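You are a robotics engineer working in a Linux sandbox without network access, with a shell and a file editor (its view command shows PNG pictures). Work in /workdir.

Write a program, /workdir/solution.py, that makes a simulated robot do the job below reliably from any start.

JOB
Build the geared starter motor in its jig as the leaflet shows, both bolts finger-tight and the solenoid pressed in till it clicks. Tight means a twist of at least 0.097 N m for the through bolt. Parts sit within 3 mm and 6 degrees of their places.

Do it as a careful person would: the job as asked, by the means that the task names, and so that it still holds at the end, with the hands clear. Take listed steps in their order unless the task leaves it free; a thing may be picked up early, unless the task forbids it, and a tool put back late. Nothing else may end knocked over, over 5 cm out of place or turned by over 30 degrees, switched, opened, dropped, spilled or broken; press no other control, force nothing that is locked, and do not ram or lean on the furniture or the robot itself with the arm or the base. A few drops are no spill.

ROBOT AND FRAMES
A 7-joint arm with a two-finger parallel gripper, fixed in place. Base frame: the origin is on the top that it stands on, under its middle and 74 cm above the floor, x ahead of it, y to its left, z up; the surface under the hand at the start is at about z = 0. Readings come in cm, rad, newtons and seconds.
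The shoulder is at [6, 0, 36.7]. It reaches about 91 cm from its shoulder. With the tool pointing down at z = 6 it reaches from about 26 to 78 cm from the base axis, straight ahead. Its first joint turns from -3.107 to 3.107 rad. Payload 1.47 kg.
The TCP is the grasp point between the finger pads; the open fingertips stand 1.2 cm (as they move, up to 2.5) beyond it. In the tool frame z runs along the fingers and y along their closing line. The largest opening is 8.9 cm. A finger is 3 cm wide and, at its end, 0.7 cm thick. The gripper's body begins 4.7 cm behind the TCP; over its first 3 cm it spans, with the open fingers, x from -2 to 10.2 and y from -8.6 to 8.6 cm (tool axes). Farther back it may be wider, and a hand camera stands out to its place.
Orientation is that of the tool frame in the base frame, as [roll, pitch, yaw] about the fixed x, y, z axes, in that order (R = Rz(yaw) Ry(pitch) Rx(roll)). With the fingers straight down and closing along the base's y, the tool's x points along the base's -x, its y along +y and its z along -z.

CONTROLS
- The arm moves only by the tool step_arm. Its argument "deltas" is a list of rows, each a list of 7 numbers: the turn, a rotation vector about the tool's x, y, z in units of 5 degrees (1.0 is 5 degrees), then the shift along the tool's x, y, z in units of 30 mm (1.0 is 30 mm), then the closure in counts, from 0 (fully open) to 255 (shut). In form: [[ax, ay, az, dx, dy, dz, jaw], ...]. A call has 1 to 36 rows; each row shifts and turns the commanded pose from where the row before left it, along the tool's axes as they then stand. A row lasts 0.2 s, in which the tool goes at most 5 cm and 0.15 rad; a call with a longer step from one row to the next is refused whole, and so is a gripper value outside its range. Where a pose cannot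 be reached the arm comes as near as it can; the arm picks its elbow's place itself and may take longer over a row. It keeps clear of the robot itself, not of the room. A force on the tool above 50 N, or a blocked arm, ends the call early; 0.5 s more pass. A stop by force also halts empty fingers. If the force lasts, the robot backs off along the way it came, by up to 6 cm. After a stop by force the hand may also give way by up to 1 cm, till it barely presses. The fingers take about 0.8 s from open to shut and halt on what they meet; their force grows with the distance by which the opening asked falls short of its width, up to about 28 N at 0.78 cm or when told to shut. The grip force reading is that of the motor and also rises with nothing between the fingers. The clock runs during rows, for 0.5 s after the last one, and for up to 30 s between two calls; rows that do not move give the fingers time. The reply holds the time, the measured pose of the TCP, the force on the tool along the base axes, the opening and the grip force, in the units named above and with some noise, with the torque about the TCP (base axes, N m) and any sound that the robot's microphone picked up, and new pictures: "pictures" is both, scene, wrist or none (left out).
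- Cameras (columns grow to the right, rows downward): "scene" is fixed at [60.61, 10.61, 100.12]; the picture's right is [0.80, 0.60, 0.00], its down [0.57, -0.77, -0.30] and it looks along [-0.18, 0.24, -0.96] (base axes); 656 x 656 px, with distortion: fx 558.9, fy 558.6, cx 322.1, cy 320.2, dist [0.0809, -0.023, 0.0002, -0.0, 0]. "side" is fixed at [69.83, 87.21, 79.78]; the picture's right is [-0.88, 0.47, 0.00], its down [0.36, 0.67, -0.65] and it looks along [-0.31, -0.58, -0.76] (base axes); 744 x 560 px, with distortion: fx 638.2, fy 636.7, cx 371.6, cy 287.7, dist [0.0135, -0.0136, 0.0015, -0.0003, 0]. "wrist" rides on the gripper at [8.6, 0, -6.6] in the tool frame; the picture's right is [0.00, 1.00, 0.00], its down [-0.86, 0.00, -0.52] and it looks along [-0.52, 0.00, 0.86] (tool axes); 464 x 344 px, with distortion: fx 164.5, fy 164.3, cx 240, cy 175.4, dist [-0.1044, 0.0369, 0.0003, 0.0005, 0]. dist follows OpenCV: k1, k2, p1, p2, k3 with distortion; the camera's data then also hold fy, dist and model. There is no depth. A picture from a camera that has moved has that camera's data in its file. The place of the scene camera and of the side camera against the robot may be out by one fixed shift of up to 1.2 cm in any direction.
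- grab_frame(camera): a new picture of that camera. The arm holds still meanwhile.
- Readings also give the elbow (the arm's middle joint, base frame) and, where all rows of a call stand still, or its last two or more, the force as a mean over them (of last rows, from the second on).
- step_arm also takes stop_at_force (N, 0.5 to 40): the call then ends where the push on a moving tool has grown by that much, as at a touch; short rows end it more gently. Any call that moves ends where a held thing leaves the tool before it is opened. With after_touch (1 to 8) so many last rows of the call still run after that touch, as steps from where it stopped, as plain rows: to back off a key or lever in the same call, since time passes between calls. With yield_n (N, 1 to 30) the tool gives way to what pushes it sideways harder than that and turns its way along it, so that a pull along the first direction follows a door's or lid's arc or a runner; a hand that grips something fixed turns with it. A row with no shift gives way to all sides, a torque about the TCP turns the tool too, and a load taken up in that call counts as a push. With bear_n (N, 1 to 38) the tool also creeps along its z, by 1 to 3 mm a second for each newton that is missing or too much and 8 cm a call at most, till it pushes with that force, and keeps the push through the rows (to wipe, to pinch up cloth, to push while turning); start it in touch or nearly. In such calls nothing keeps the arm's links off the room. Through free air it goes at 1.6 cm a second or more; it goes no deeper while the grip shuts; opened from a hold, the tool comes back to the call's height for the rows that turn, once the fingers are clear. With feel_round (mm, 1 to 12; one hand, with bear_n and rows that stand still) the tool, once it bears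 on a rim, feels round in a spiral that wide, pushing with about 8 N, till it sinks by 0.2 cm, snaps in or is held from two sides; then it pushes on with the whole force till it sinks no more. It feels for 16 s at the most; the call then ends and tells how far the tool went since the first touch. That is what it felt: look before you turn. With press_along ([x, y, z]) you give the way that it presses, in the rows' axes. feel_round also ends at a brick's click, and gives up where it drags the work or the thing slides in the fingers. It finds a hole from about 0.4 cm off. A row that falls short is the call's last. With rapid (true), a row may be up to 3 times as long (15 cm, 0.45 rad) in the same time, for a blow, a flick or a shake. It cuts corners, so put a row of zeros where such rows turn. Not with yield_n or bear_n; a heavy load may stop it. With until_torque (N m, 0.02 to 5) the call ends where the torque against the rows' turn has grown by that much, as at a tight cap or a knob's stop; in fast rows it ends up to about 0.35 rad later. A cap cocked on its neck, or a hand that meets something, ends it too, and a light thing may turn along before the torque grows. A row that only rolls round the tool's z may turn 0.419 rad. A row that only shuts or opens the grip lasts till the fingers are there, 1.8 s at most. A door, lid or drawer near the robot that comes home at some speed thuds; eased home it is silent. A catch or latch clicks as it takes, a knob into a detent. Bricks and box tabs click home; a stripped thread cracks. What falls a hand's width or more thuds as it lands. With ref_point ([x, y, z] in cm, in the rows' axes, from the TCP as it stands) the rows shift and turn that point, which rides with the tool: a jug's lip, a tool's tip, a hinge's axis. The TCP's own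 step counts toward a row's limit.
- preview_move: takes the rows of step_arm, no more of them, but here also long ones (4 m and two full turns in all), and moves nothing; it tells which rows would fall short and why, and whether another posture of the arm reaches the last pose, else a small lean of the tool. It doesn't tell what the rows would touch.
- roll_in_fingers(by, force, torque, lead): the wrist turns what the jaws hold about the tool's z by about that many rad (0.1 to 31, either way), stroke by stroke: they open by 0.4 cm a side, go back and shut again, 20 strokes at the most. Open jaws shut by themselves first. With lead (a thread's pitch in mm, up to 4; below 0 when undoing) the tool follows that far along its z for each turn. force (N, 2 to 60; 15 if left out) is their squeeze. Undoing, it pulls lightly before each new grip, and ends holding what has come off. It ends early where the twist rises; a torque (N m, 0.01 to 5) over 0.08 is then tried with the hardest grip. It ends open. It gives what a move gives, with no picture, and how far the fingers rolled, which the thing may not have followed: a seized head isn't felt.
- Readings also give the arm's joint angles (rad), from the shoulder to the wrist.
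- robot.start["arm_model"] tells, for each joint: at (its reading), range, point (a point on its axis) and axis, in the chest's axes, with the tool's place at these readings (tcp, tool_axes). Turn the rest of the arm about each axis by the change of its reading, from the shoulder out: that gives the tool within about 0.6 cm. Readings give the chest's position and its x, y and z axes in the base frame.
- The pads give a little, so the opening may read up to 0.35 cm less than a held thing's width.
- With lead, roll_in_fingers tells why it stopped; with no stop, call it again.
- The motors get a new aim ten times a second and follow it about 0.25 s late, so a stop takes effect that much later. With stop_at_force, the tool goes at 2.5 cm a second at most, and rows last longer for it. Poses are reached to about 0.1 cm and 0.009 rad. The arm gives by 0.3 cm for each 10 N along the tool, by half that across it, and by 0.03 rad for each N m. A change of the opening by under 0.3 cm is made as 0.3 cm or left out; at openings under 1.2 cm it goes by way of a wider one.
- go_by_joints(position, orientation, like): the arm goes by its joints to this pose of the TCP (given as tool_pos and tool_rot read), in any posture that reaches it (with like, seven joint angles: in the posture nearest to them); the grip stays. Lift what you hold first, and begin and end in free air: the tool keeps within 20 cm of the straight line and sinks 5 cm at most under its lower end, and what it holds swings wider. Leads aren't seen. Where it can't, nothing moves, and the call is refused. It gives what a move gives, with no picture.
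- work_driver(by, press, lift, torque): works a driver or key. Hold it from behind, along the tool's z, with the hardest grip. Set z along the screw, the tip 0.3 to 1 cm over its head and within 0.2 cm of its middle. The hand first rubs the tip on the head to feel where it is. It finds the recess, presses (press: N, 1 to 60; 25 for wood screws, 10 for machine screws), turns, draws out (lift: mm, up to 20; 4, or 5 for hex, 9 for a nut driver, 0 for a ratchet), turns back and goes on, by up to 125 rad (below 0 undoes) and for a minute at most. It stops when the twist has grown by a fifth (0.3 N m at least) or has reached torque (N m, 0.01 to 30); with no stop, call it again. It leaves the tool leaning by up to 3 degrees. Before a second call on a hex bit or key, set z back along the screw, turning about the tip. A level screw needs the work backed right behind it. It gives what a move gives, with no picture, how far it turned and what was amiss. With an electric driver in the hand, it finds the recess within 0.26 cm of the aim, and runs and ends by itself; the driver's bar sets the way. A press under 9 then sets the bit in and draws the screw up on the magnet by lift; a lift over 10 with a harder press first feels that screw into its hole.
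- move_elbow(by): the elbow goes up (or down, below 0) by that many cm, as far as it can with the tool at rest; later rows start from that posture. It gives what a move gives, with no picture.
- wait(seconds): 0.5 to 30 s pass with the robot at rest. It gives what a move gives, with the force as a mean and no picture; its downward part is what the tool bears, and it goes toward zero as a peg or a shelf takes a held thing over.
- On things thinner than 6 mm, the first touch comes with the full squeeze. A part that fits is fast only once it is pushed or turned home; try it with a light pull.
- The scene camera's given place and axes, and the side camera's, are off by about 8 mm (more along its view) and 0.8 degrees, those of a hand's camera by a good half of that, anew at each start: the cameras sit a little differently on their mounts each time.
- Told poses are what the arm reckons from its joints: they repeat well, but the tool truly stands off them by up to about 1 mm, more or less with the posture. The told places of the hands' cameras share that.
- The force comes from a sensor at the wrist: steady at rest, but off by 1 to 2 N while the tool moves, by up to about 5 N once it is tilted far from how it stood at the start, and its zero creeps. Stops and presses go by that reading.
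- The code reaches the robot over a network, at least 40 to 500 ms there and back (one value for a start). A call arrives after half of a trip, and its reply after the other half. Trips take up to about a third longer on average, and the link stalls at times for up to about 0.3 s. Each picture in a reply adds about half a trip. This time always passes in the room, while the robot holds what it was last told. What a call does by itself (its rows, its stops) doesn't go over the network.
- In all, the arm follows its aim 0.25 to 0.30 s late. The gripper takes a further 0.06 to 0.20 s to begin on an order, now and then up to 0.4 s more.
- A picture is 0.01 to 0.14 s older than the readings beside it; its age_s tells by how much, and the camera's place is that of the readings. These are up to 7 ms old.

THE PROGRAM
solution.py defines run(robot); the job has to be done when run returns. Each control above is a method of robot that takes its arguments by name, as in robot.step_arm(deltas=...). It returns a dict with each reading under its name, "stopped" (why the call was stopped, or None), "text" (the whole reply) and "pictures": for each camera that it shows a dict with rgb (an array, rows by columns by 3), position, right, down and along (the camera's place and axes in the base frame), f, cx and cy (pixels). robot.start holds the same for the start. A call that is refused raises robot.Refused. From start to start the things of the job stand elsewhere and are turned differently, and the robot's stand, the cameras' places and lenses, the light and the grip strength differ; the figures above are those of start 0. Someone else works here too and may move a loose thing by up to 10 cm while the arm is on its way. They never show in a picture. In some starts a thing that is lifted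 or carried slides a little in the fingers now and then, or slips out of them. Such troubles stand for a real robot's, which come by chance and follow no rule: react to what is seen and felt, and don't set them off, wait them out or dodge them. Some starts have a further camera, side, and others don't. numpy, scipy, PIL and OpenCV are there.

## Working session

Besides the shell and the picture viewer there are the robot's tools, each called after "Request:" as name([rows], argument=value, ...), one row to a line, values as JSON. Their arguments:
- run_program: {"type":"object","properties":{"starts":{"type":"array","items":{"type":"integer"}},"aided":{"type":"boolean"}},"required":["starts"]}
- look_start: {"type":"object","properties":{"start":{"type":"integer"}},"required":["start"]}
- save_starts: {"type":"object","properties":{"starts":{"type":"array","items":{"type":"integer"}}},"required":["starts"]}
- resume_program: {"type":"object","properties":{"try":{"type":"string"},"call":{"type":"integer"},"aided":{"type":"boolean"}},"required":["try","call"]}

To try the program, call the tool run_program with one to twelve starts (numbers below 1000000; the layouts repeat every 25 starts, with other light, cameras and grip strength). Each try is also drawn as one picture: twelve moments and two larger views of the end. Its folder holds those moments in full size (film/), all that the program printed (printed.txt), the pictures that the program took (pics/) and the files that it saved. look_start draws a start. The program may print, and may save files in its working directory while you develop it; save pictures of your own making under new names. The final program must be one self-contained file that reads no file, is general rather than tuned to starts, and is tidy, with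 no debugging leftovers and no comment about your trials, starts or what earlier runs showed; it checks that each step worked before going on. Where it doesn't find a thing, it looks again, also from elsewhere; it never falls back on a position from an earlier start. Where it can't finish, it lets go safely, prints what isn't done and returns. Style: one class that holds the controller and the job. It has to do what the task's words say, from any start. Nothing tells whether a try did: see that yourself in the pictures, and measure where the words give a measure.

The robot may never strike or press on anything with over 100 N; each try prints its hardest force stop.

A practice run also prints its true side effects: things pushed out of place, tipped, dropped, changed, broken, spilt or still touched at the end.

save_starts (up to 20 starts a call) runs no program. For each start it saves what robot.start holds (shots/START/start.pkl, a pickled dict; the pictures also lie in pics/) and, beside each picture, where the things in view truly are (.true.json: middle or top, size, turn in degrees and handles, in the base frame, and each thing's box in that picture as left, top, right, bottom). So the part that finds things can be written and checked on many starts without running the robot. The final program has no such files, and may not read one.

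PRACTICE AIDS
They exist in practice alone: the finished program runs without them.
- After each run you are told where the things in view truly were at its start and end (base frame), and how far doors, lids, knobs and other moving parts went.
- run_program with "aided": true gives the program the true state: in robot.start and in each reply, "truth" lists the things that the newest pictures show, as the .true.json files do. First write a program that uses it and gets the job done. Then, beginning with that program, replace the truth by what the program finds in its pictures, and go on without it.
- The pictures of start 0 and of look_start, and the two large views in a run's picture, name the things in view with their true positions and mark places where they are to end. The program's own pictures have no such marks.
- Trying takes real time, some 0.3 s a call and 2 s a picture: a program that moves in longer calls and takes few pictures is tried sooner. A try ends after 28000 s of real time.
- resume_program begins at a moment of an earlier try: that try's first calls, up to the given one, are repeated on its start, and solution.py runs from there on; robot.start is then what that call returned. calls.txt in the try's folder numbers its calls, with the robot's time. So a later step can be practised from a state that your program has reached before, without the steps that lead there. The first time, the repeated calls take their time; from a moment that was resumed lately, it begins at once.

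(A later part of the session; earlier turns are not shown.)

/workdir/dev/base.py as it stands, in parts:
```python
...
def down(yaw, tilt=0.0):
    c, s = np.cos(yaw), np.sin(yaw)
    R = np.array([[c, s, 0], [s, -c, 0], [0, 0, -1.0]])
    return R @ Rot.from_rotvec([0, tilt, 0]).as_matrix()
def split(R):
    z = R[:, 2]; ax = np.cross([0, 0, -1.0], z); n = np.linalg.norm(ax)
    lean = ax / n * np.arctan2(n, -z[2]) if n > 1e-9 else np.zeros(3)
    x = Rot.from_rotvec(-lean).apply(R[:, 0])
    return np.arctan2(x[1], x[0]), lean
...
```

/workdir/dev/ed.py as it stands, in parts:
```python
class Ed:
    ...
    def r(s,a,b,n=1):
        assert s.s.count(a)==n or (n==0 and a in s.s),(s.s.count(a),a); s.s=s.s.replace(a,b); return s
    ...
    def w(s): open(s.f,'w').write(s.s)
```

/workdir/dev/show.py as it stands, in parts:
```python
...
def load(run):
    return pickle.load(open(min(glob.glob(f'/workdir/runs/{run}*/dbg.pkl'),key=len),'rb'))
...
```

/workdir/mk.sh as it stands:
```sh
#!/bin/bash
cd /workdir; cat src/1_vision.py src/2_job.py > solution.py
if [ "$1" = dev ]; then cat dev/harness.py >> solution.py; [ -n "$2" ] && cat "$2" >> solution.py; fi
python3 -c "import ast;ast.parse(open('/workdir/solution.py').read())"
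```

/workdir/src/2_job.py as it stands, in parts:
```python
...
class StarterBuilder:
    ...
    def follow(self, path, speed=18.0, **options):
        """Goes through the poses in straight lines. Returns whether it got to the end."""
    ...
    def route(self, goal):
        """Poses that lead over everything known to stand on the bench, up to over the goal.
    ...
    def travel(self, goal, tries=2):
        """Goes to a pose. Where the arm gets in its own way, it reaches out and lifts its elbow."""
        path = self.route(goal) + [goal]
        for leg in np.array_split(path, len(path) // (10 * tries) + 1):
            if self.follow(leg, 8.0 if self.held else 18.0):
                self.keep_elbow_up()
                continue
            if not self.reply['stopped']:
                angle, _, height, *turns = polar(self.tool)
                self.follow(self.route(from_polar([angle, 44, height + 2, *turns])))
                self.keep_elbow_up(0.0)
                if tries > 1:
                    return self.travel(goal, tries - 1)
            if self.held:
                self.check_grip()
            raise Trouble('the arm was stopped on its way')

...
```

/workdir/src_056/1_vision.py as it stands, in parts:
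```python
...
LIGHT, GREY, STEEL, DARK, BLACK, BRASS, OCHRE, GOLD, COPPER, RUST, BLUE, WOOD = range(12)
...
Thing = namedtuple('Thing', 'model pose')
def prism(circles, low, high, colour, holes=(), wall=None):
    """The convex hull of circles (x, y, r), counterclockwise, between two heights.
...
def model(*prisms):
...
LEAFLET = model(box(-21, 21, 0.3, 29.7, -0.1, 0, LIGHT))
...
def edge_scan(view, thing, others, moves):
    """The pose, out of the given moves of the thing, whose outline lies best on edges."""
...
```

View /workdir/dev/a.png

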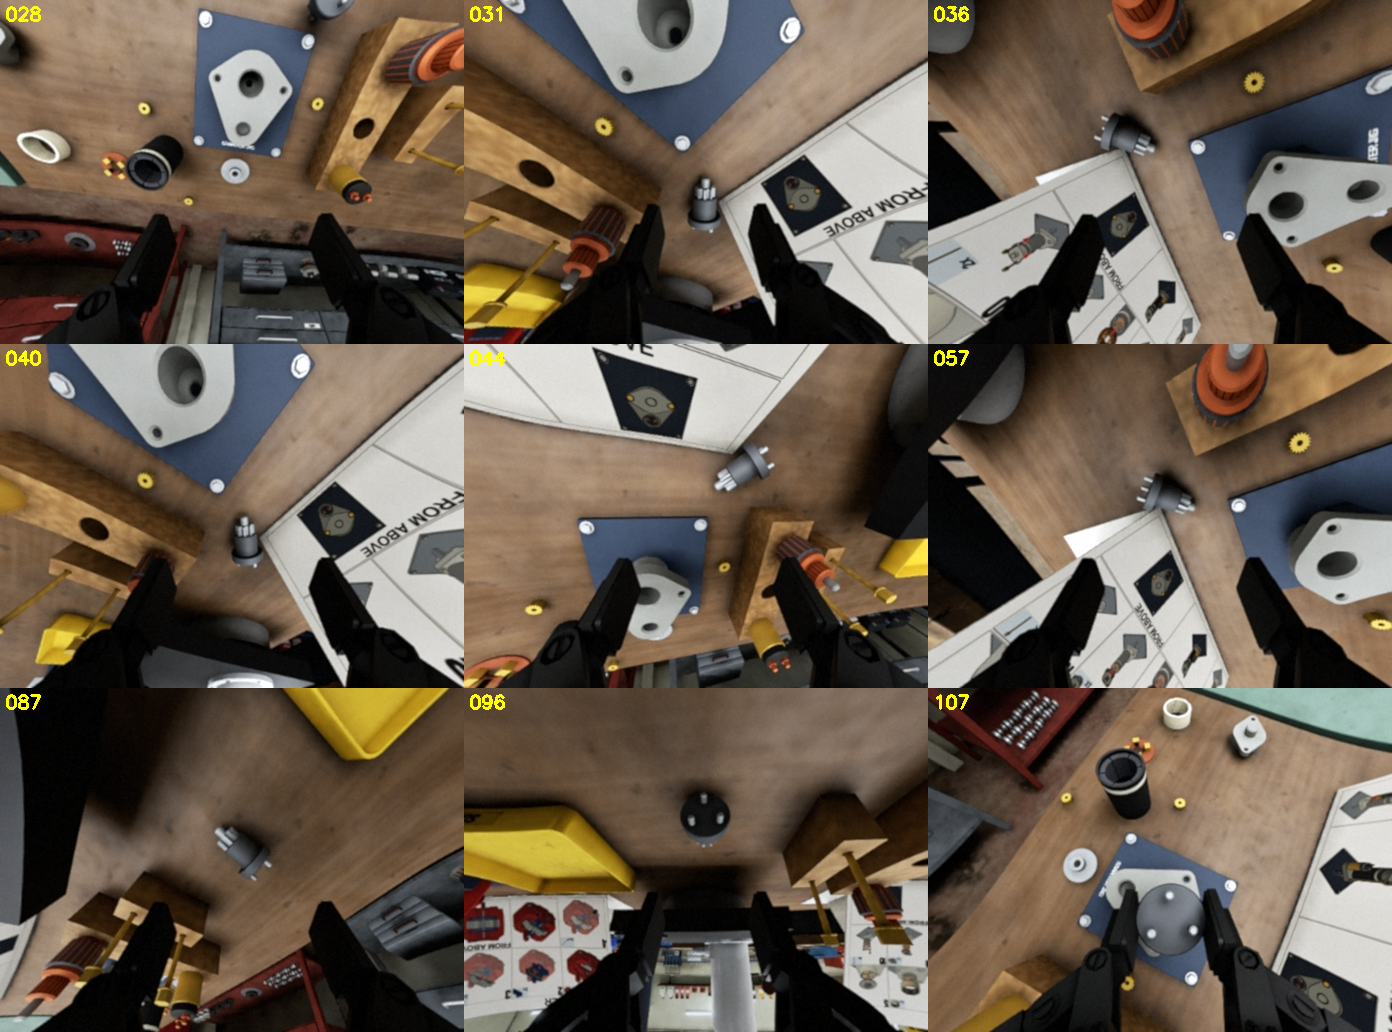

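```bash
cd /workdir && python3 - <<'E'
import json,glob
for s,lo in ((114,100),(117,270)):
    out=[]
    for f in sorted(glob.glob(f'/workdir/runs/058_start{s}/pics/*.json')):
        n=f.split('/')[-1]
        if 'true' in n or int(n[:3])<lo: continue
        d=json.load(open(f)); out.append(n[:3]+(str([round(x) for x in d['position']]).replace(' ','') if 'wrist' in n else n[3:6]))
    print(s,' '.join(out))
E
sed -n 85,300p runs/058_start114/calls.txt | awk '{printf "%s:%.1f%s ", $1,$2-p,($4=="step_arm"?"":substr($4,1,4)); p=$2}'; echo; echo; sed -n 262,301p runs/058_start117/calls.txt | awk '{printf "%s:%.1f%s ", $1,$2-p,($4=="step_arm"?"":substr($4,1,4)); p=$2}'
```

```text
114 102[2,47,5] 107[42,30,25] 115[48,36,20] 117[38,31,20] 120[38,31,10] 123[38,31,10] 126[49,35,20] 132[49,35,20] 134[55,60,19] 137[55,60,9] 139[55,60,9] 143[48,29,19] 148[48,29,19] 151[62,30,19] 154[62,30,9] 156[62,30,9] 161[41,37,19] 166[41,37,19] 168[77,46,22] 172[77,46,14] 174[77,46,14] 177[42,32,24] 183[42,32,23] 185[45,53,19] 188[45,53,10] 190[45,53,10] 194[47,36,20] 199[47,36,21] 201[28,32,24] 204[28,32,19] 206[28,32,19] 210[47,36,28] 215[47,36,28] 217[60,49,19] 221[60,49,14] 223[60,49,14] 226[47,36,33] 233[47,36,25] 235[70,53,20] 238[70,53,12] 240[70,53,12] 244[49,30,30] 249[49,30,28] 251[82,33,21] 254[82,33,14] 256[82,33,14] 260[47,32,33] 265[47,32,31] 267[19,35,24] 270[19,35,21] 272[19,35,21] 276[45,32,40] 287[45,32,29] 289[38,22,30] 293[32,37,30] 295[10,42,24] 298[10,42,21] 300[10,42,21] 304[53,32,40] 316[53,32,29] 318[50,37,30] 320[50,23,30] 322[48,36,29] 324[53,32,29] 333[45,32,29] 343[53,32,29] 350[45,32,29] 356[53,32,29] 362[24,49,23] 365[24,49,17] 368[24,49,17] 371[41,45,21] 374[41,45,19] 381[41,45,23] 383[41,44,25] 395[41,44,24]
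117 271[32,-40,30] 273[18,-41,30] 275[30,-39,29] 277[27,-43,29] 287[29,-35,29] 297[27,-43,29] 304[29,-35,29] 310[27,-43,29] 316[44,-14,23] 320[44,-14,17] 322[44,-14,17] 325[40,-31,21] 330[40,-31,23] 332[39,-31,25] 346[39,-31,24]
85:245.8 86:1.3 87:4.7 88:1.2 89:2.2 90:1.8 91:3.6 92:0.8 93:4.6 94:0.7 95:3.1 96:4.4 97:0.8 98:1.7 99:0.7 100:1.7 101:3.5 102:0.8 103:1.4 104:3.1 105:1.2 106:1.4 107:0.7 108:4.2 109:0.7 110:2.6 111:4.5 112:0.8 113:1.5 114:0.8 115:1.6 116:5.7 117:0.8 118:1.4 119:3.1 120:1.2 121:1.4 122:0.7 123:3.3 124:0.8 125:2.0 126:4.6 127:0.7 128:1.5 129:0.8 130:1.6 131:4.2 132:2.6 133:0.7 134:1.4 135:3.1 136:1.4 137:1.3 138:0.8 139:4.6 140:0.7 141:1.4 142:4.0 143:0.8 144:2.0 145:0.8 146:1.8 147:7.0 148:0.8 149:1.3 150:3.9 151:1.7 152:1.6 153:0.8 154:3.7 155:0.8 156:2.5 157:4.4 158:0.7 159:1.5 160:0.8 161:1.6 162:4.6 163:0.7 164:1.3 165:2.3 166:1.1 167:1.4 168:0.8 169:3.9 170:0.7 171:2.4 172:2.5 173:0.8 174:1.5 175:0.8 176:1.6 177:4.4 178:0.8 179:1.3 180:4.6 181:1.4 182:1.5 183:0.8 184:3.9 185:0.8 186:2.3 187:2.4 188:0.8 189:2.0 190:0.8 191:1.7 192:5.3 193:0.8 194:1.7 195:7.7 196:4.8 197:1.2 198:1.6 199:0.8 200:3.7 201:0.7 202:1.4 203:4.3 204:0.8 205:2.0 206:0.8 207:1.6 208:6.5 209:0.8 210:1.5 211:4.6 212:1.2 213:1.3 214:0.8 215:4.2 216:0.7 217:1.7 218:3.6 219:0.8 220:1.5 221:0.7 222:1.7 223:7.7 224:0.8 225:1.4 226:4.2 227:1.6 228:1.4 229:0.8 230:3.9 231:0.8 232:1.3 233:1.8 234:0.8 235:1.4 236:0.8 237:2.0 238:6.3 239:0.7 240:1.2 241:7.7 242:3.0 243:0.8 244:0.8 245:0.9 246:0.8 247:3.0 248:1.4 249:1.4 250:0.7 251:4.6 252:0.8 253:4.9 254:3.6 255:0.7 256:3.4 257:0.8 258:1.3 259:1.8 260:0.8 261:1.4 262:0.8 263:2.0 264:8.3 265:1.2 266:0.7 267:1.2 268:7.8 269:3.1 270:1.0 271:1.0 272:0.7 273:0.8 274:3.0 275:1.4 276:1.4 277:0.7 278:2.5 279:0.7 280:4.4 281:0.8 282:4.1 283:0.8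 284:2.1 285:0.7 286:1.5 287:1.4 288:60.2roll 289:59.6roll 290:1.4 291:5.1 292:0.7 293:1.7 294:1.3 295:60.3roll 296:59.2roll 297:32.9roll 298:1.4 299:1.7 300:0.8 

262:875.4 263:1.8 264:0.9 265:1.9 266:1.6 267:12.1roll 268:1.5 269:4.1 270:0.9 271:1.1 272:3.1 273:0.9 274:2.2 275:0.9 276:1.8 277:5.8 278:0.9 279:1.7 280:3.4 281:1.2 282:1.9 283:0.9 284:1.6 285:0.9 286:1.1 287:1.8 288:1.4 289:0.9 290:0.9 291:0.9 292:0.9 293:0.8 294:0.9 295:0.9 296:0.9 297:0.9 298:1.7 299:1.0 300:3.9 301:1.0move 
```

```bash
cd /workdir && cat > solution.py <<'E'
import cv2
def run(robot):
    print(robot.start['text'].replace('\n', ' | ')[:900])
    for c in ('side', 'wrist'):
        try: cv2.imwrite(f'stop_{c}.png', robot.grab_frame(camera=c)['pictures'][c]['rgb'][..., ::-1])
        except Exception as e: pass
E
```

```text
(no output)
```

Request:
resume_program(try="058_start114", call=62)

```text
start 114: the program ran to its end; ended at 181 s after 2 calls; force stops 1, the hardest at 80 N; side effects: starter drive is still touched; picture: runs/059_start114/film.png
truly, at the start (base frame, cm): drive shaft middle [34.5, 20.3, 3.5], turned -91.0 degrees; planet gear middle [56.7, 35.9, 0.5], turned 89.0 degrees; planet gear middle [29.9, 30.9, 0.5], turned -80.0 degrees; planet gear middle [49.5, 53.9, 0.5], turned 27.0 degrees; ring gear middle [75.3, 45.2, 1.2], turned 129.0 degrees; gear shield middle [40.7, 45.3, 0.7], turned -21.0 degrees; armature middle [24.0, 24.7, 7.6], turned -180.0 degrees; field casing middle [53.7, 43.2, 4.1], turned 157.0 degrees; brush plate middle [64.0, 48.0, 0.7], turned 37.0 degrees; end cover middle [75.7, 30.4, 1.6], turned 9.0 degrees; through bolt middle [14.5, 34.2, 6.3], turned -180.0 degrees; through bolt middle [14.5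, 27.8, 6.3], turned -180.0 degrees; solenoid middle [24.0, 40.3, 7.9], turned -180.0 degrees; leaflet middle [51.2, 3.3, 13.3], turned 175.0 degrees
truly, at the end (base frame, cm): drive shaft middle [2.0, 33.9, 9.2], turned 180.0 degrees; planet gear middle [56.7, 35.9, 0.5], turned 89.0 degrees; planet gear middle [29.9, 30.9, 0.5], turned -80.0 degrees; planet gear middle [49.5, 53.9, 0.5], turned 27.0 degrees; ring gear middle [75.3, 45.2, 1.2], turned 129.0 degrees; gear shield middle [40.7, 45.3, 0.7], turned -21.0 degrees; armature middle [24.0, 24.7, 7.6], turned -180.0 degrees; field casing middle [53.7, 43.2, 4.1], turned 157.0 degrees; brush plate middle [64.0, 48.0, 0.7], turned 37.0 degrees; end cover middle [75.7, 30.4, 1.6], turned 9.0 degrees; through bolt middle [14.5, 34.2, 6.3], turned -180.0 degrees; through bolt middle [14.5, 27.8, 6.3], turned -180.0 degrees; solenoid middle [24.0, 40.3, 7.9], turned -180.0 degrees; scrap tray middle [-21.0, 28.5, 1.8], turned -180.0 degrees
t: 180.4 | tool_pos: [0.99, 36.06, 13.39] | tool_rot: [3.138, -0.002, 3.108] | wrist_force: [0.1, 0.0, -2.5] | torque: [0.03, 0.04, 0.0] | grip_width: 1.0 | gripper_force: 27.8 | joint angles: [1.66, 0.059, 0.049, 2.637, -0.003, 0.442, -1.398] | elbow: [5.11, 6.89, 65.59] | joints allow a turn about the tool's z of: [4.363, -1.571] | chest position: [0.0, 0.0, 36.7] | chest axes: [[1.0, 0.0, 0.0], [0.0, 1.0, 0.0], [0.0, 0.0, 1.0]] | stops so far: 1, the hardest at 80 N
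```

Request:
resume_program(try="058_start114", call=37)

```text
start 114: the program ran to its end; ended at 110 s after 2 calls; force stops 1, the hardest at 80 N; side effects: starter motor leaflet is still touched; picture: runs/060_start114/film.png
truly, at the start (base frame, cm): drive shaft middle [34.5, 20.3, 3.5], turned -91.0 degrees; planet gear middle [56.7, 35.9, 0.5], turned 89.0 degrees; planet gear middle [29.9, 30.9, 0.5], turned -80.0 degrees; planet gear middle [49.5, 53.9, 0.5], turned 27.0 degrees; ring gear middle [75.3, 45.2, 1.2], turned 129.0 degrees; gear shield middle [40.7, 45.3, 0.7], turned -21.0 degrees; armature middle [24.0, 24.7, 7.6], turned -180.0 degrees; field casing middle [53.7, 43.2, 4.1], turned 157.0 degrees; brush plate middle [64.0, 48.0, 0.7], turned 37.0 degrees; end cover middle [75.7, 30.4, 1.6], turned 9.0 degrees; through bolt middle [14.5, 34.2, 6.3], turned -180.0 degrees; through bolt middle [14.5, 27.8, 6.3], turned -180.0 degrees; solenoid middle [24.0, 40.3, 7.9], turned -180.0 degrees; leaflet middle [51.2, 3.3, 13.3], turned 175.0 degrees
truly, at the end (base frame, cm): drive shaft middle [30.2, 16.4, 1.7], turned -61.0 degrees; planet gear middle [56.7, 35.9, 0.5], turned 89.0 degrees; planet gear middle [29.9, 30.9, 0.5], turned -80.0 degrees; planet gear middle [49.5, 53.9, 0.5], turned 27.0 degrees; ring gear middle [75.3, 45.2, 1.2], turned 129.0 degrees; gear shield middle [40.7, 45.3, 0.7], turned -21.0 degrees; armature middle [24.0, 24.7, 7.6], turned -180.0 degrees; field casing middle [53.7, 43.2, 4.1], turned 157.0 degrees; brush plate middle [64.0, 48.0, 0.7], turned 37.0 degrees; end cover middle [75.7, 30.4, 1.6], turned 9.0 degrees; through bolt middle [14.5, 34.2, 6.3], turned -180.0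 degrees; through bolt middle [14.5, 27.8, 6.3], turned -180.0 degrees; solenoid middle [24.0, 40.3, 7.9], turned -180.0 degrees; leaflet middle [51.3, 3.4, 13.3], turned 176.0 degrees
t: 110.0 | tool_pos: [30.17, 4.09, 25.95] | tool_rot: [-2.466, 0.15, -0.201] | wrist_force: [-1.2, 1.0, 5.4] | torque: [-0.31, 0.01, -0.02] | grip_width: 0.0 | gripper_force: 0.0 | joint angles: [0.644, -1.11, -1.114, 2.876, -0.281, 1.058, 0.333] | elbow: [-11.29, -18.91, 51.79] | joints allow a turn about the tool's z of: [3.491, -4.014] | chest position: [0.0, 0.0, 36.7] | chest axes: [[1.0, 0.0, 0.0001], [0.0, 1.0, 0.0], [-0.0001, 0.0, 1.0]] | stops so far: 1, the hardest at 80 N | stopped in row 21: the force on the tool passed its limit at 80 N (the readings are from after the stop); the commanded pose is now the measured one
```

```bash
cd /workdir; ls runs/060_start114 runs/060_start114/film | tr '\n' ' '; python3 - <<'E'
import cv2,numpy as np,glob
P='/workdir/runs/060_start114/'
a=cv2.imread(P+'stop_side.png'); b=cv2.imread(P+'stop_wrist.png'); c=cv2.imread('/workdir/runs/058_start114/pics/008_side.png')
cv2.imwrite('dev/a.png',np.hstack([a,c]))
E
sed -n 1,99p src/2_job.py; grep -n "LEAFLET" -A7 src/1_vision.py | head -40; grep -n "def find_leaflet" -A9 src/2_job.py; grep -n "def hand_prisms" -A32 src/1_vision.py
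```

```text
runs/060_start114: calls.txt film film.png pics printed.txt solution.py stop_side.png stop_wrist.png  runs/060_start114/film: 00_0s.png 01_7s.png 02_22s.png 03_28s.png 04_35s.png 05_40s.png 06_50s.png 07_57s.png 08_63s.png 09_70s.png 10_105s.png 11_110s.png 

# -------------------------------------------------------------------------------- arm

SHOULDER = np.array([6.0, 0.0, 36.7])
CAMERA = np.array([8.6, 0.0, -6.6])
UPPER_ARM, FOREARM, ARM_RADIUS = 29.8, 35.1, 6.0
WIDEST = 8.88
ROLL_LIMIT = 2.7
INNERMOST = 15.0  # for places nearer to its first joint the arm would swing far round
GIVE = 0.015  # cm for each newton across the tool


def azimuth(point):
    return np.arctan2(point[1] - SHOULDER[1], point[0] - SHOULDER[0])


def radius_of(point):
    return np.linalg.norm(point[:2] - SHOULDER[:2])


def jaw_for(opening):
    return int(np.clip(round((WIDEST - opening) / 0.03497), 0, 255))


def pointing_down(point, yaw, lean=0.0):
    """A tool pose with its x along yaw, leaning about the fingers' closing line."""
    return shift(*point) @ turn(z=yaw) @ turn(x=np.pi) @ turn(y=lean)


def polar(tool):
    """Azimuth, radius and height of the tool round the first joint, its yaw and its lean."""
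    point = tool[:3, 3]
    local = turn(z=-azimuth(point)) @ tool
    lean = swing(-UP, local[:3, 2])
    return np.r_[azimuth(point), radius_of(point), point[2], yaw_of(turn(*-lean) @ local), lean]


def from_polar(values):
    return (shift(*SHOULDER[:2]) @ turn(z=values[0]) @ shift(values[1], 0, values[2])
            @ turn(*values[4:]) @ pointing_down((0, 0, 0), values[3]))


def wrist_of(tool):
    inward = unit(apply(inverse(tool), SHOULDER) * (1, 1, 0))
    return apply(tool, 7.6 * inward - 24.7 * UP)


def forearm_of(tool):
    """Points along the forearm from the wrist on, with the elbow up."""
    inward = apply(turn(*swing(-UP, tool[:3, 2])), -heading(azimuth(tool[:3, 3])))
    wrist = apply(tool, -24.7 * UP) + 7.6 * inward
    back, span = unit(SHOULDER - wrist), np.linalg.norm(SHOULDER - wrist)
    angle = np.arccos(min((span ** 2 + FOREARM ** 2 - UPPER_ARM ** 2) / (2 * span * FOREARM), 1))
    return wrist + np.outer(np.arange(0, 25, 6), apply(turn(*angle * unit(np.cross(back, UP))), back))


def roll_of(tool):
    """How far the last joint is turned from its middle, with the elbow up."""
    x, y, _ = apply(inverse(tool), SHOULDER)
    return max(abs(np.arctan2(y, -x)), abs(polar(tool)[3]))


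def reachable(tool):
    return 14.0 < np.linalg.norm(wrist_of(tool) - SHOULDER) < 64.3 and roll_of(tool) < ROLL_LIMIT


def roll_cost(tool):
    roll = roll_of(tool)
    return 0.1 * roll + max(roll - 1.9, 0)


def raised(pose, by):
    return shift(z=by) @ pose


def ways_out(tool):
    """The directions in which the fingers slide off a part: nearly straight up, or lengthwise."""
    return [unit(UP - tool[2, 1] * tool[:3, 1]), -tool[:3, 2]]


def room_over_bench(hand, tool):
    """The hand's gap to the bench; the fingertips may come far nearer than the rest."""
    heights = apply(tool, hand.points)[:, 2]
    return min(10 * heights.min() - 0.5, heights[hand.points[:, 2] < -2.5].min() - 0.5)


def room_for(hand, tool, things, limit):
    """The least gap round the hand and the forearm in a pose of the tool, up to a limit."""
    room = room_over_bench(hand, tool)
    if room < 0:
        return room
    forearm, furniture = forearm_of(tool), [thing for thing in things if thing.model is not STAND]
    return min(room, room_round([Thing(hand, tool)], things, limit), forearm[0, 2] - ARM_RADIUS,
               clearance(forearm, furniture, limit + ARM_RADIUS) - ARM_RADIUS)


# -------------------------------------------------------------------------------- job

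220:LEAFLET = model(box(-21, 21, 0.3, 29.7, -0.1, 0, LIGHT))
221:LEAFLET_SLOPE = np.radians(63)
222-
223-
224-def fingertip(opening):
225-    """How far the fingertips stand beyond the TCP; the fingers swing on 5.5 cm links."""
226-    return np.sqrt(5.5 ** 2 - (opening / 2 - 0.89) ** 2) - 3.0
227-
228-
534:    def find_leaflet(self, view):
535-        poses = [self.jig @ shift(0, 16) @ turn(z=a) @ turn(x=LEAFLET_SLOPE)
536-                 for a in np.radians(np.arange(-24, 25, 4))]
537-        pose = colour_search(view, LEAFLET, poses, 18)[0].pose
538-        line = np.arange(-2, 2.1, 0.25)
539-        turns = [turn_about(pose[:3, 3], (0, 0, a)) for a in np.arange(-0.16, 0.16, 0.01)]
540-        moves = [shift(x, y) @ spin for spin in turns for x in line for y in line]
541-        return Thing(LEAFLET, edge_scan(view, Thing(LEAFLET, pose), [], moves))
542-
543-    def candidates(self, view, part, pose, radius, others, count):
229:def hand_prisms(opening):
230-    """The fingers, knuckles and palm in the tool frame."""
231-    tip, half = fingertip(opening), opening / 2
232-    prisms = [box(-2, 2, -5, 5, -7.7, -4.7, LIGHT)]
233-    for inner, outer, low, high in ((0, 0.75, 3.7, 0), (0.2, 2.2, 5.0, 3.7), (0.2, 4.1, 8.5, 5.0)):
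234-        for side in (-1, 1):
235-            y0, y1 = sorted((side * (half + inner), side * (half + outer)))
236-            prisms.append(box(-1.55, 1.55, y0, y1, tip - low, tip - high, BLACK))
237-    return prisms
238-
239-
240-@lru_cache(64)
241-def hand_model(opening):
242-    """The hand with its camera and the wrist, and points on their outside, in the tool frame."""
243-    prisms = hand_prisms(opening) + [
244-        box(-3.8, 3.8, -5.2, 5.2, -15, -7.7, LIGHT), disc(4.8, -29, -15, LIGHT),
245-        box(3.8, 11.0, -2.2, 2.2, -12, -5.6, BLACK), box(-6.3, -2, -2.3, 2.3, -13, -7.7, BLACK)]
246-    points = []
247-    for p in prisms:
248-        stride, rise = (1, 0.7) if p.high > 0 else (3, 2.5)
249-        for height in np.linspace(p.low, p.high, 2 + int((p.high - p.low) / rise)):
250-            points += [row[:3] for row in outline(p.circles, height)[::stride]]
251-            points += [(x, y, height) for x, y, _ in p.circles]
252-    return Model(prisms, np.array(points), None)
253-
254-
255-def clearance(points, things, limit=3.0):
256-    """The least distance from the points to the things, up to a limit; negative inside."""
257-    least = limit
258-    for shape, pose in things:
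259-        local = apply(inverse(pose), points)
260-        for p in shape.prisms:
261-            near = local[np.linalg.norm(local - p.centre, axis=1) < p.radius + limit]
```

View /workdir/dev/a.png

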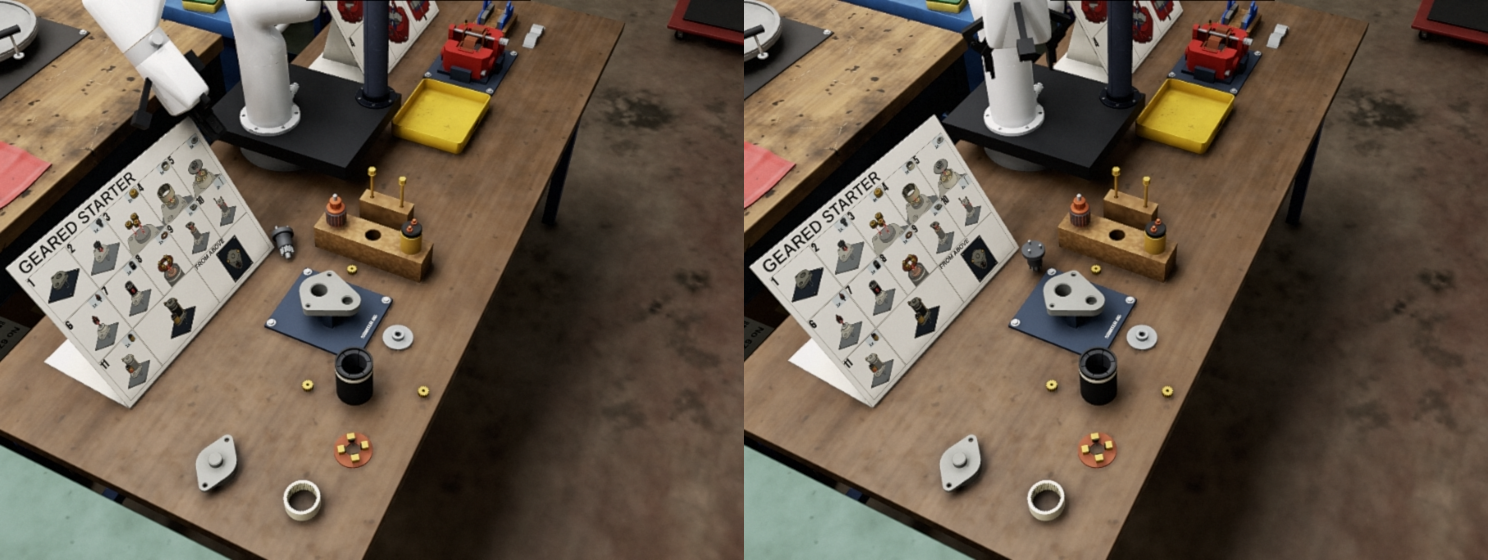

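Request:
resume_program(try="058_start117", call=280)

```text
start 117: the program ran to its end; ended at 618 s after 2 calls; force stops 0; side effects: none; picture: runs/061_start117/film.png
truly, at the start (base frame, cm): drive shaft middle [45.7, -26.3, 3.5], turned 128.0 degrees; planet gear middle [22.1, -39.6, 0.5], turned -95.0 degrees; planet gear middle [28.2, -40.7, 0.5], turned 65.0 degrees; planet gear middle [43.5, -62.4, 0.5], turned 149.0 degrees; ring gear middle [44.9, -34.7, 1.2], turned 167.0 degrees; gear shield middle [21.8, -64.0, 0.7], turned 112.0 degrees; armature middle [19.7, -14.0, 7.6], turned 90.0 degrees; field casing middle [31.3, -63.2, 4.1], turned 135.0 degrees; brush plate middle [23.6, -50.0, 0.7], turned 111.0 degrees; end cover middle [38.7, -45.9, 1.6], turned 4.0 degrees; through bolt middle [29.2, -4.5, 6.3], turned 90.0 degrees; through bolt middle [22.8, -4.5, 6.3], turned 90.0 degrees; solenoid middle [35.3, -14.0, 7.9], turned 90.0 degrees
truly, at the end (base frame, cm): armature middle [25.0, -31.0, 11.9], turned 75.0 degrees; field casing middle [25.0, -31.1, 10.1], turned 150.0 degrees; brush plate middle [25.0, -31.1, 14.9], turned 90.0 degrees; end cover middle [38.7, -45.9, 1.6], turned 4.0 degrees; through bolt middle [29.2, -4.5, 6.3], turned 90.0 degrees; through bolt middle [22.8, -4.5, 6.3], turned 90.0 degrees; solenoid middle [35.3, -14.0, 7.9], turned 90.0 degrees; leaflet middle [-2.6, -34.2, 13.3], turned 75.0 degrees
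t: 617.3 | tool_pos: [20.33, -32.34, 15.9] | tool_rot: [3.135, -0.009, 1.962] | wrist_force: [1.0, -0.4, 0.4] | torque: [0.06, 0.15, 0.0] | grip_width: 0.0 | gripper_force: 20.3 | joint angles: [0.283, -0.393, -1.511, 2.618, -0.654, 0.668, -2.637] | elbow: [-3.0, -8.1, 63.9] | joints allow a turn about the tool's z of: [6.109, -0.698] | chest position: [-0.0, -0.01, 36.69] | chest axes: [[1.0, 0.0, 0.0], [0.0, 1.0, 0.0], [0.0, 0.0, 1.0]]
```

```bash
cd /workdir && sed -n 100,222p src/1_vision.py; sed -n 255,300p src/1_vision.py; grep -n "fixed\|LEAFLET" src/2_job.py dev/harness.py dev/mkres.py dev/t_nudge.py dev/t_mc.py | cut -c1-170
```

```text
    Holes are (x, y, r, depth of the chamfer)."""
    circles = np.array(circles, float)
    sides = np.vstack([FACETS, heading(hull_angles(circles))])
    reach = (sides[:, :2] @ circles[:, :2].T + circles[:, 2]).max(1)
    middle = circles[:, :2].mean(0)
    across = (np.linalg.norm(circles[:, :2] - middle, axis=1) + circles[:, 2]).max()
    return Prism(circles, low, high, colour, WALL_COLOUR[colour] if wall is None else wall,
                 holes, np.vstack([UP, -UP, sides]), np.r_[high, -low, reach],
                 np.r_[middle, (low + high) / 2], np.hypot(across, (high - low) / 2))


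def disc(radius, low, high, colour, bore=0.0, chamfer=0.0, at=(0, 0), wall=None):
    holes = [(*at, bore, chamfer)] if bore else ()
    return prism([(*at, radius)], low, high, colour, holes, wall)


def box(x0, x1, y0, y1, low, high, colour, holes=()):
    return prism([(x0, y0, 0), (x1, y0, 0), (x1, y1, 0), (x0, y1, 0)], low, high, colour, holes)


def hull_angles(circles):
    """Directions of the outward normals of the straight sides of a hull of circles."""
    if len(circles) == 1:
        return np.zeros(0)
    step = np.roll(circles, -1, 0) - circles
    return np.arctan2(step[:, 1], step[:, 0]) - np.arccos(-step[:, 2] / np.hypot(*step[:, :2].T))


def outline(circles, height):
    """Rows of (point, tangent) round a hull of circles."""
    def fractions(length):
        count = int(np.ceil(min(length / 0.12, 8 * np.sqrt(length))))
        return (np.arange(count) + 0.5) / max(count, 1)

    def row(circle, angle):
        x, y, r = circle
        c, s = np.cos(angle), np.sin(angle)
        return x + r * c, y + r * s, height, -s, c, 0

    circles = np.asarray(circles, float)
    if len(circles) == 1:
        return [row(circles[0], 2 * np.pi * f) for f in fractions(2 * np.pi * circles[0, 2])]
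    rows, angles = [], hull_angles(circles)
    for i, (a, b) in enumerate(zip(circles, np.roll(circles, -1, 0))):
        arc = (angles[i] - angles[i - 1]) % (2 * np.pi)
        rows += [row(a, angles[i - 1] + arc * f) for f in fractions(arc * a[2] / 2)]
        rows += [row(a + (b - a) * f, angles[i]) for f in fractions(np.hypot(*(b - a)[:2]) / 2)]
    return rows


def model(*prisms):
    rows = []
    for p in prisms:
        rows += outline(p.circles, p.high) + outline(p.circles, p.low)
        for x, y, r, chamfer in p.holes:
            rows += outline([(x, y, r)], p.high - chamfer) + outline([(x, y, r)], p.low + chamfer)
    rows = np.array(rows)
    return Model(prisms, rows[:, :3], rows[:, 3:])


def height_of(shape):
    return shape.points[:, 2].max()


def middle_of(thing):
    return apply(thing.pose, height_of(thing.model) / 2 * UP)


PINS = 1.35 * heading(np.radians([90, 210, 330]))
BOLT_SPAN = 4.0
SOCKET_Y = -5.6
DECK = 6.0
DECK_TINT = np.array([1.0, 1.0, 0.96])

JIG = model(
    prism([(BOLT_SPAN, 0, 1.0), (0, 0, 3.5), (-BOLT_SPAN, 0, 1.0), (0, SOCKET_Y, 2.3)],
          4.4, DECK, LIGHT,
          [(0, 0, 1.485, 0.23), (0, SOCKET_Y, 0.94, 0.24),
           (BOLT_SPAN, 0, 0.335, 0.25), (-BOLT_SPAN, 0, 0.335, 0.25)]),
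    box(-7.82, 7.82, -11.0, 7.45, 0, 0.6, BLUE),
    *[disc(0.8, 0.6, 0.85, LIGHT, at=(x, y), wall=LIGHT)
      for x in (-6.8, 6.8) for y in (-9.97, 6.42)])
SHAFT = model(
    disc(0.5, 0, 1.0, LIGHT), disc(1.1, 1.0, 2.4, GREY), disc(1.44, 2.4, 5.2, STEEL),
    disc(2.18, 5.2, 5.97, STEEL),
    *[disc(0.24, 5.97, 6.95, LIGHT, at=pin[:2], wall=DARK) for pin in PINS])
PLANET = model(disc(0.82, 0, 1.0, BRASS, 0.27, 0.02))
RING = model(disc(2.7, 0, 2.35, LIGHT, 2.22))
SHIELD = model(disc(2.2, 0, 0.16, LIGHT, 0.53, 0.06), disc(2.7, 0.16, 0.4, LIGHT, 0.53),
               disc(1.16, 0.4, 1.4, LIGHT, 0.53, 0.2))
ARMATURE = model(
    disc(0.47, 0, 2.4, LIGHT), disc(1.6, 2.4, 2.9, COPPER), disc(2.0, 2.9, 6.3, GREY),
    disc(1.7, 6.3, 6.8, COPPER), disc(1.1, 6.8, 8.5, COPPER), disc(0.4, 8.5, 9.72, LIGHT))
CASING = model(
    disc(3.1, 0, 6.78, DARK, 2.75), disc(3.1, 6.78, 7.41, LIGHT, 2.75, wall=LIGHT),
    disc(3.1, 7.41, 8.2, DARK, 2.75), disc(2.76, 4.0, 7.62, DARK, 2.09))
BRUSH_PLATE = model(
    disc(3.08, 0, 0.3, COPPER, 1.16),
    box(1.4, 2.4, -0.6, 0.6, 0.3, 1.3, BRASS), box(-2.4, -1.4, -0.6, 0.6, 0.3, 1.3, BRASS),
    box(-0.6, 0.6, 1.4, 2.4, 0.3, 1.3, BRASS), box(-0.6, 0.6, -2.4, -1.4, 0.3, 1.3, BRASS))
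COVER = model(
    disc(3.1, 0, 1.5, LIGHT, 2.75),
    prism([(BOLT_SPAN, 0, 0.9), (0, 0, 3.1), (-BOLT_SPAN, 0, 0.9), (0, 0, 3.1)], 1.5, 2.1, LIGHT,
          [(BOLT_SPAN, 0, 0.35, 0.13), (-BOLT_SPAN, 0, 0.35, 0.13), (0, 0, 0.44, 0.06)]),
    disc(1.17, 2.1, 3.2, LIGHT))
BOLT = model(
    disc(0.3, 0, 11.45, GOLD), disc(0.75, 11.45, 11.6, BRASS),
    prism(0.68 * heading(np.arange(6) * np.pi / 3), 11.6, 12.6, BRASS))
BOLT_HEAD = model(*BOLT.prisms[1:])
SOLENOID = model(
    disc(0.9, 0, 1.5, GREY), disc(2.0, 1.5, 5.45, BRASS), disc(1.9, 5.45, 6.4, DARK),
    *[disc(r, low, high, COPPER, at=(x, 0))
      for x in (-1, 1) for r, low, high in ((0.5, 6.4, 6.85), (0.28, 6.85, 7.58))])

# The racks and the deck's props are given in the jig's frame, the robot's stand in the base frame.
RACKS = model(box(13.9, 20.1, -13.6, 8.6, 0, 5.6, OCHRE), box(24.9, 28.1, -6.1, 4.1, 0, 5.6, OCHRE),
              disc(2.4, 0.6, 4.2, GREY, 1.7), box(-3.0, 3.0, -4.3, -2.0, 0.6, 4.2, BLUE))
STAND = model(box(-13.5, 14.3, -13.5, 21.5, 5.0, 10.2, DARK), disc(12.0, 0, 5.0, DARK),
              disc(6.0, 10.2, 30.0, LIGHT, at=(6, 0)))
LEAFLET = model(box(-21, 21, 0.3, 29.7, -0.1, 0, LIGHT))
LEAFLET_SLOPE = np.radians(63)

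def clearance(points, things, limit=3.0):
    """The least distance from the points to the things, up to a limit; negative inside."""
    least = limit
    for shape, pose in things:
        local = apply(inverse(pose), points)
        for p in shape.prisms:
            near = local[np.linalg.norm(local - p.centre, axis=1) < p.radius + limit]
            if len(near):
                least = min(least, (near @ p.planes.T - p.reach).max(1).min())
    return least


def points_of(things, stride=1):
    return np.vstack([apply(pose, shape.points[::stride]) for shape, pose in things])


def room_round(movers, things, limit):
    """The least gap between what moves and the things or the bench, up to a limit."""
    points = points_of(movers)
    return min(clearance(points, things, limit), clearance(points_of(things, 3), movers, limit),
               max(10 * points[:, 2].min(), -1.0))


def cast(things, origin, rays, grow=0.0):
    """Distance and colour of what each unit ray meets first; inf and WOOD for none."""
    depth, colour = np.full(len(rays), np.inf), np.full(len(rays), WOOD)
    for shape, pose in things:
        eye, local = apply(inverse(pose), origin), rays @ pose[:3, :3]
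        for p in shape.prisms:
            towards = p.centre - eye
            index = np.flatnonzero(towards @ towards - (local @ towards) ** 2
                                   < (p.radius + 2 * abs(grow)) ** 2)
            if not len(index):
                continue
            d = local[index]
            rate = d @ p.planes.T + 1e-12
            t = (p.reach + grow - p.planes @ eye) / rate
            entries = np.where(rate < 0, t, -np.inf)
            enter, leave = entries.max(1), np.where(rate > 0, t, np.inf).min(1)
            lit = (p.planes @ pose[2, :3])[entries.argmax(1)] > 0.6
            for x, y, r, _ in p.holes:
                offset = eye[:2] - (x, y)
                inside = np.linalg.norm(offset + enter[:, None] * d[:, :2], axis=1) < r - grow
                a, b = (d[:, :2] ** 2).sum(1) + 1e-12, d[:, :2] @ offset
                root = np.sqrt(np.maximum(b * b - a * (offset @ offset - (r - grow) ** 2), 0))
                enter = np.where(inside, (root - b) / a, enter)
src/2_job.py:275:        self.fixed = [Thing(STAND, np.eye(4))]
src/2_job.py:417:        return (self.fixed + [thing for name, thing in things.items() if name not in names]
src/2_job.py:497:        self.fixed[1:] = [Thing(RACKS, self.jig), self.find_leaflet(view)]
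src/2_job.py:522:        self.fixed[1:] = [Thing(shape, correction @ pose) for shape, pose in self.fixed[1:]]
src/2_job.py:529:        """A picture from a fixed camera, whose place is corrected by where it shows the jig."""
src/2_job.py:535:        poses = [self.jig @ shift(0, 16) @ turn(z=a) @ turn(x=LEAFLET_SLOPE)
src/2_job.py:537:        pose = colour_search(view, LEAFLET, poses, 18)[0].pose
src/2_job.py:541:        return Thing(LEAFLET, edge_scan(view, Thing(LEAFLET, pose), [], moves))
src/2_job.py:689:        """Points at which a part may be: where it was last, where the fixed cameras show
src/2_job.py:701:                    self.fixed[2] = self.find_leaflet(view)
src/2_job.py:713:            roofed = cast(self.fixed, point + 50 * UP, -UP[None])[0][0] < 44
dev/harness.py:61:    d = {k: (v.copy() if isinstance(v, (dict, set, list)) else v) for k, v in s.__dict__.items() if k not in ('robot', 'reply', 'fixed', 'held', 'loose'
dev/harness.py:64:    d['fixed'] = [t.pose for t in s.fixed]; d['held'] = s.held and s.held.name
dev/harness.py:115:    b.fixed = [Thing(m, p) for m, p in zip((STAND, RACKS, LEAFLET), d.pop('fixed'))]; b.__dict__.update(d)
```

```bash
cd /workdir && wc -l runs/061_start117/calls.txt; paste runs/058_start117/calls.txt runs/061_start117/calls.txt | awk '{d=$2-p; e=$6-q; p=$2; q=$6; if ($1>130 && $1<200) printf "%s:%.1f/%.1f%s ", $1,d,e,($4=="step_arm"?"":substr($4,1,4))}'; echo; python3 - <<'E'
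import json,glob
out=[]
for f in sorted(glob.glob(f'/workdir/runs/058_start117/pics/*.json')):
    n=f.split('/')[-1]
    if 'true' in n or int(n[:3])>270: continue
    d=json.load(open(f)); out.append(n[:3]+(str([round(x) for x in d['position']]).replace(' ','') if 'wrist' in n else n[3:6]))
print(' '.join(out))
E
ls runs/061_start117/film runs/061_start117/pics | tr '\n' ' ' | cut -c1-600; grep -l "passed its limit" runs/0{19,23,25,29,31,39,55,57}_*/printed.txt | while read f; do echo $f; grep -B3 "passed its limit" $f | sed 's/  */ /g' | cut -c1-150 | grep -v "fit " | tail -4; done
```

```text
282 runs/061_start117/calls.txt
131:0.9/0.9 132:4.8/4.8 133:0.9/0.9 134:2.4/2.4 135:2.7/2.7 136:0.9/0.9 137:2.2/2.3 138:0.9/0.9 139:2.0/1.8 140:7.7/7.6 141:0.8/0.9 142:1.7/1.7 143:7.9/7.9 144:4.9/4.8 145:1.3/1.3 146:1.7/1.7 147:0.9/0.9 148:3.3/3.3 149:0.9/0.9 150:1.5/1.5 151:4.6/4.6 152:0.8/0.9 153:2.2/2.1 154:0.9/0.9 155:1.8/1.8 156:5.6/5.6 157:0.9/0.9 158:1.6/1.6 159:4.5/4.8 160:1.7/1.2 161:1.5/1.5 162:0.9/0.9 163:3.6/3.6 164:0.9/0.9 165:2.1/2.1 166:3.9/3.9 167:0.9/0.9 168:1.7/1.9 169:0.9/0.9 170:1.8/1.8 171:7.3/7.3 172:0.9/0.9 173:1.8/1.7 174:4.3/4.3 175:1.9/1.7 176:1.5/1.5 177:0.9/0.9 178:4.7/4.7 179:0.9/0.9 180:1.2/1.2 181:1.9/1.9 182:0.9/0.9 183:1.8/2.0 184:1.0/0.9 185:2.2/2.2 186:6.7/6.8 187:0.9/0.9 188:1.3/1.3 189:7.9/7.9 190:3.3/3.3 191:0.9/0.9 192:1.1/1.1 193:1.0/0.9 194:0.9/0.9 195:3.1/3.1 196:1.3/1.5 197:1.5/1.5 198:0.9/0.9 199:3.7/3.7 
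000_sc 000_si 000[38,2,40] 002_sc 007_sc 008_si 009_sc 012[29,-27,29] 014[28,-29,20] 017[34,-35,20] 019[27,-35,29] 022[25,-36,20] 024[17,-32,20] 027[23,-33,29] 030[39,-32,19] 034[41,-33,14] 036[41,-33,14] 041[31,-37,22] 045[31,-37,18] 051[31,-37,19] 054[28,-48,20] 058[28,-48,11] 061[28,-48,11] 065[30,-39,21] 071[30,-39,21] 074[22,-50,19] 078[22,-50,9] 080[22,-50,9] 085[33,-23,19] 091[33,-23,19] 094[48,-67,20] 097[49,-68,10] 100[49,-68,10] 104[31,-31,20] 109[31,-31,20] 112[53,-33,19] 115[53,-35,9] 118[53,-35,9] 121[29,-38,20] 127[29,-38,19] 129[28,-70,19] 133[28,-70,10] 135[28,-70,10] 139[29,-39,20] 144[30,-38,21] 146[26,-21,23] 150[27,-21,18] 152[27,-21,18] 155[30,-39,27] 161[30,-39,27] 163[34,-72,19] 167[34,-72,14] 169[34,-72,14] 173[29,-39,33] 180[30,-39,25] 182[27,-58,19] 185[27,-58,9] 187[27,-58,9] 191[25,-40,28] 196[25,-40,26] 199[39,-55,19] 202[39,-55,11] 204[39,-55,11] 208[34,-31,30] 213[34,-31,28] 215[31,-9,22] 218[31,-9,19] 221[31,-9,19] 224[30,-35,38] 236[30,-35,28] 239[16,-27,30] 243[32,-22,30] 245[37,0,24] 248[37,0,21] 250[37,0,21] 255[27,-43,40] 269[27,-43,29]
runs/061_start117/film: 00_0s.png 01_34s.png 02_60s.png 03_94s.png 04_119s.png 05_153s.png 06_195s.png 07_251s.png 08_314s.png 09_410s.png 10_511s.png 11_618s.png  runs/061_start117/pics: 327_side.json 327_side.png 328_wrist.json 328_wrist.png 
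runs/023_start34/printed.txt
LOOSE + [] - [('field casing', 23.5, 19.6, 0.0, 0.0, 0.0, -0.2, 0.6)]
 grasp 41 u lean -6 w 1.6 in True -6
 #42 t85.4 step delt=8 p [16.56, 23.38, 12.29] F [1.0, 0.3, 0.8] Tz -0.02 w 3.2 0.1 e 67
 #43 t89.4 step delt=19 stop=5 p [16.54, 23.36, 4.73] F [0.7, 0.1, 0.4] Tz -0.02 w 3.2 0.2 e 64 stops so far: 1, the hardest at 50 N stopped in row 17
runs/025_start47/printed.txt
 SEEN end cover [-0.04 -0. 14.42 -0.19 -0.3 0.26] 0.98
 #221 t546.2 step delt=2 p [49.75, -7.11, 31.46] F [-0.2, 0.8, -0.7] Tz 0.02 w 1.2 27.7 e 66
 #222 t554.4 step delt=36 stop=8 p [49.16, -6.5, 21.52] F [0.0, 0.6, -0.3] Tz 0.0 w 1.2 28.0 e 66
 #223 t556.6 step delt=5 stop=8 p [49.3, -6.89, 20.07] F [0.1, 0.5, -0.6] Tz 0.02 w 1.44 27.4 e 66 stops so far: 1, the hardest at 50 N stopped in row
```

```bash
cd /workdir && cp -r src src_058 && python3 - <<'E'
import sys; sys.path.insert(0,'dev')
from ed import Ed
(Ed('src/1_vision.py')
 .r('''LEAFLET_SLOPE = np.radians(63)
''','''LEAFLET_SLOPE = np.radians(63)
# The leaflet with the space that it overhangs, into which a hand cannot come down.
LEAFLET_WEDGE = model(prism([(0.3, 0, 0), (6.1, -12.0, 0), (29.7, 0, 0)], -21, 21, LIGHT))
''').w())
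(Ed('src/2_job.py')
 .r('''        return Thing(LEAFLET, edge_scan(view, Thing(LEAFLET, pose), [], moves))
''','''        pose = edge_scan(view, Thing(LEAFLET, pose), [], moves)
        return Thing(LEAFLET_WEDGE, pose[:, [1, 2, 0, 3]])
''')
 .r('''        path = self.route(goal) + [goal]
        for leg in np.array_split(path, len(path) // (10 * tries) + 1):
            if self.follow(leg, 8.0 if self.held else 18.0):''','''        path, leaning = self.route(goal) + [goal], goal[2, 2] > -0.85
        for leg in np.array_split(path, len(path) // (10 * tries) + 1):
            if self.follow(leg, 8.0 if self.held or leaning else 18.0):''').w())
E
sed -i 's/zip((STAND, RACKS, LEAFLET), d.pop/zip((STAND, RACKS, LEAFLET_WEDGE), d.pop/' dev/harness.py; ./mk.sh; cat dev/t_nudge.py dev/t_mc.py
```

```text
exec(open('/workdir/dev/mc.py').read())
from multiprocessing import Pool
C=pickle.load(open('/workdir/dev/mc.pkl','rb'))
def valid(c):
    b,part,seen=case(c)
    return clearance(apply(seen.pose,np.outer(np.arange(0.2,height_of(part.model),.3),UP)),b.things(seen))>0.25
def one(i):
    c=C[i]; b,part,seen=case(c); out=[]
    for k in range(4):
        try: g,ok=b.plan_grasp(part,seen); out.append('OK'); break
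        except Trouble: pass
        if k==3: break
        t=time.time(); p=b.plan_nudge(part,seen)
        if p is None: out.append(f'NO({time.time()-t:.0f}s)'); break
        push=p.move; b.tried_grasps.append(p.tool); out.append(f'{"D" if p.opening else "P"}{(push@b.jig[:3,:3])[:2].round().astype(int)}L{np.degrees(np.pi-tilt_of(p.tool)):.0f}({time.time()-t:.0f}s)')
        pose=shift(*push)@seen.pose; pose=raised(pose,b.floor_at(middle_of(Thing(part.model,pose)))-apply(pose,part.model.points)[:,2].min())
        b.forget(seen); seen=seen._replace(pose=pose); b.loose.append(seen)
    return f"{i} {c['part']} {c['tilt']:.1f} {c['loc'][:2]} r{radius_of(c['mid']):.0f} "+' '.join(out)
I=[int(x) for x in sys.argv[1:]] or [i for i,c in enumerate(C) if c['res']=='NONE' and valid(c)]
print(len(I),'of',len(C),flush=True)
with Pool(2) as p:
    for r in p.imap(one,I): print(r,flush=True)
exec(open('/workdir/dev/mc.py').read())
from multiprocessing import Pool
def one(c):
    b,part,seen=case(c); t=time.time()
    try: g,ok=b.plan_grasp(part,seen); r='in' if ok else 'rest'
    except Trouble: r='NONE'
    return r,time.time()-t
C=samples(400); print('sampled',flush=True)
with Pool(2) as p:
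    for i,(c,r) in enumerate(zip(C,p.imap(one,C))):
        c['res'],c['time']=r
        if c['res']=='NONE': print(i,c['part'],'tilt',round(c['tilt'],1),'jig',c['loc'][:2],'r',round(radius_of(c['mid'])),'t',round(c['time']),flush=True)
        if i%20==19: pickle.dump(C[:i+1],open('/workdir/dev/mc.pkl','wb'))
print(Counter(c['res'] for c in C))
```

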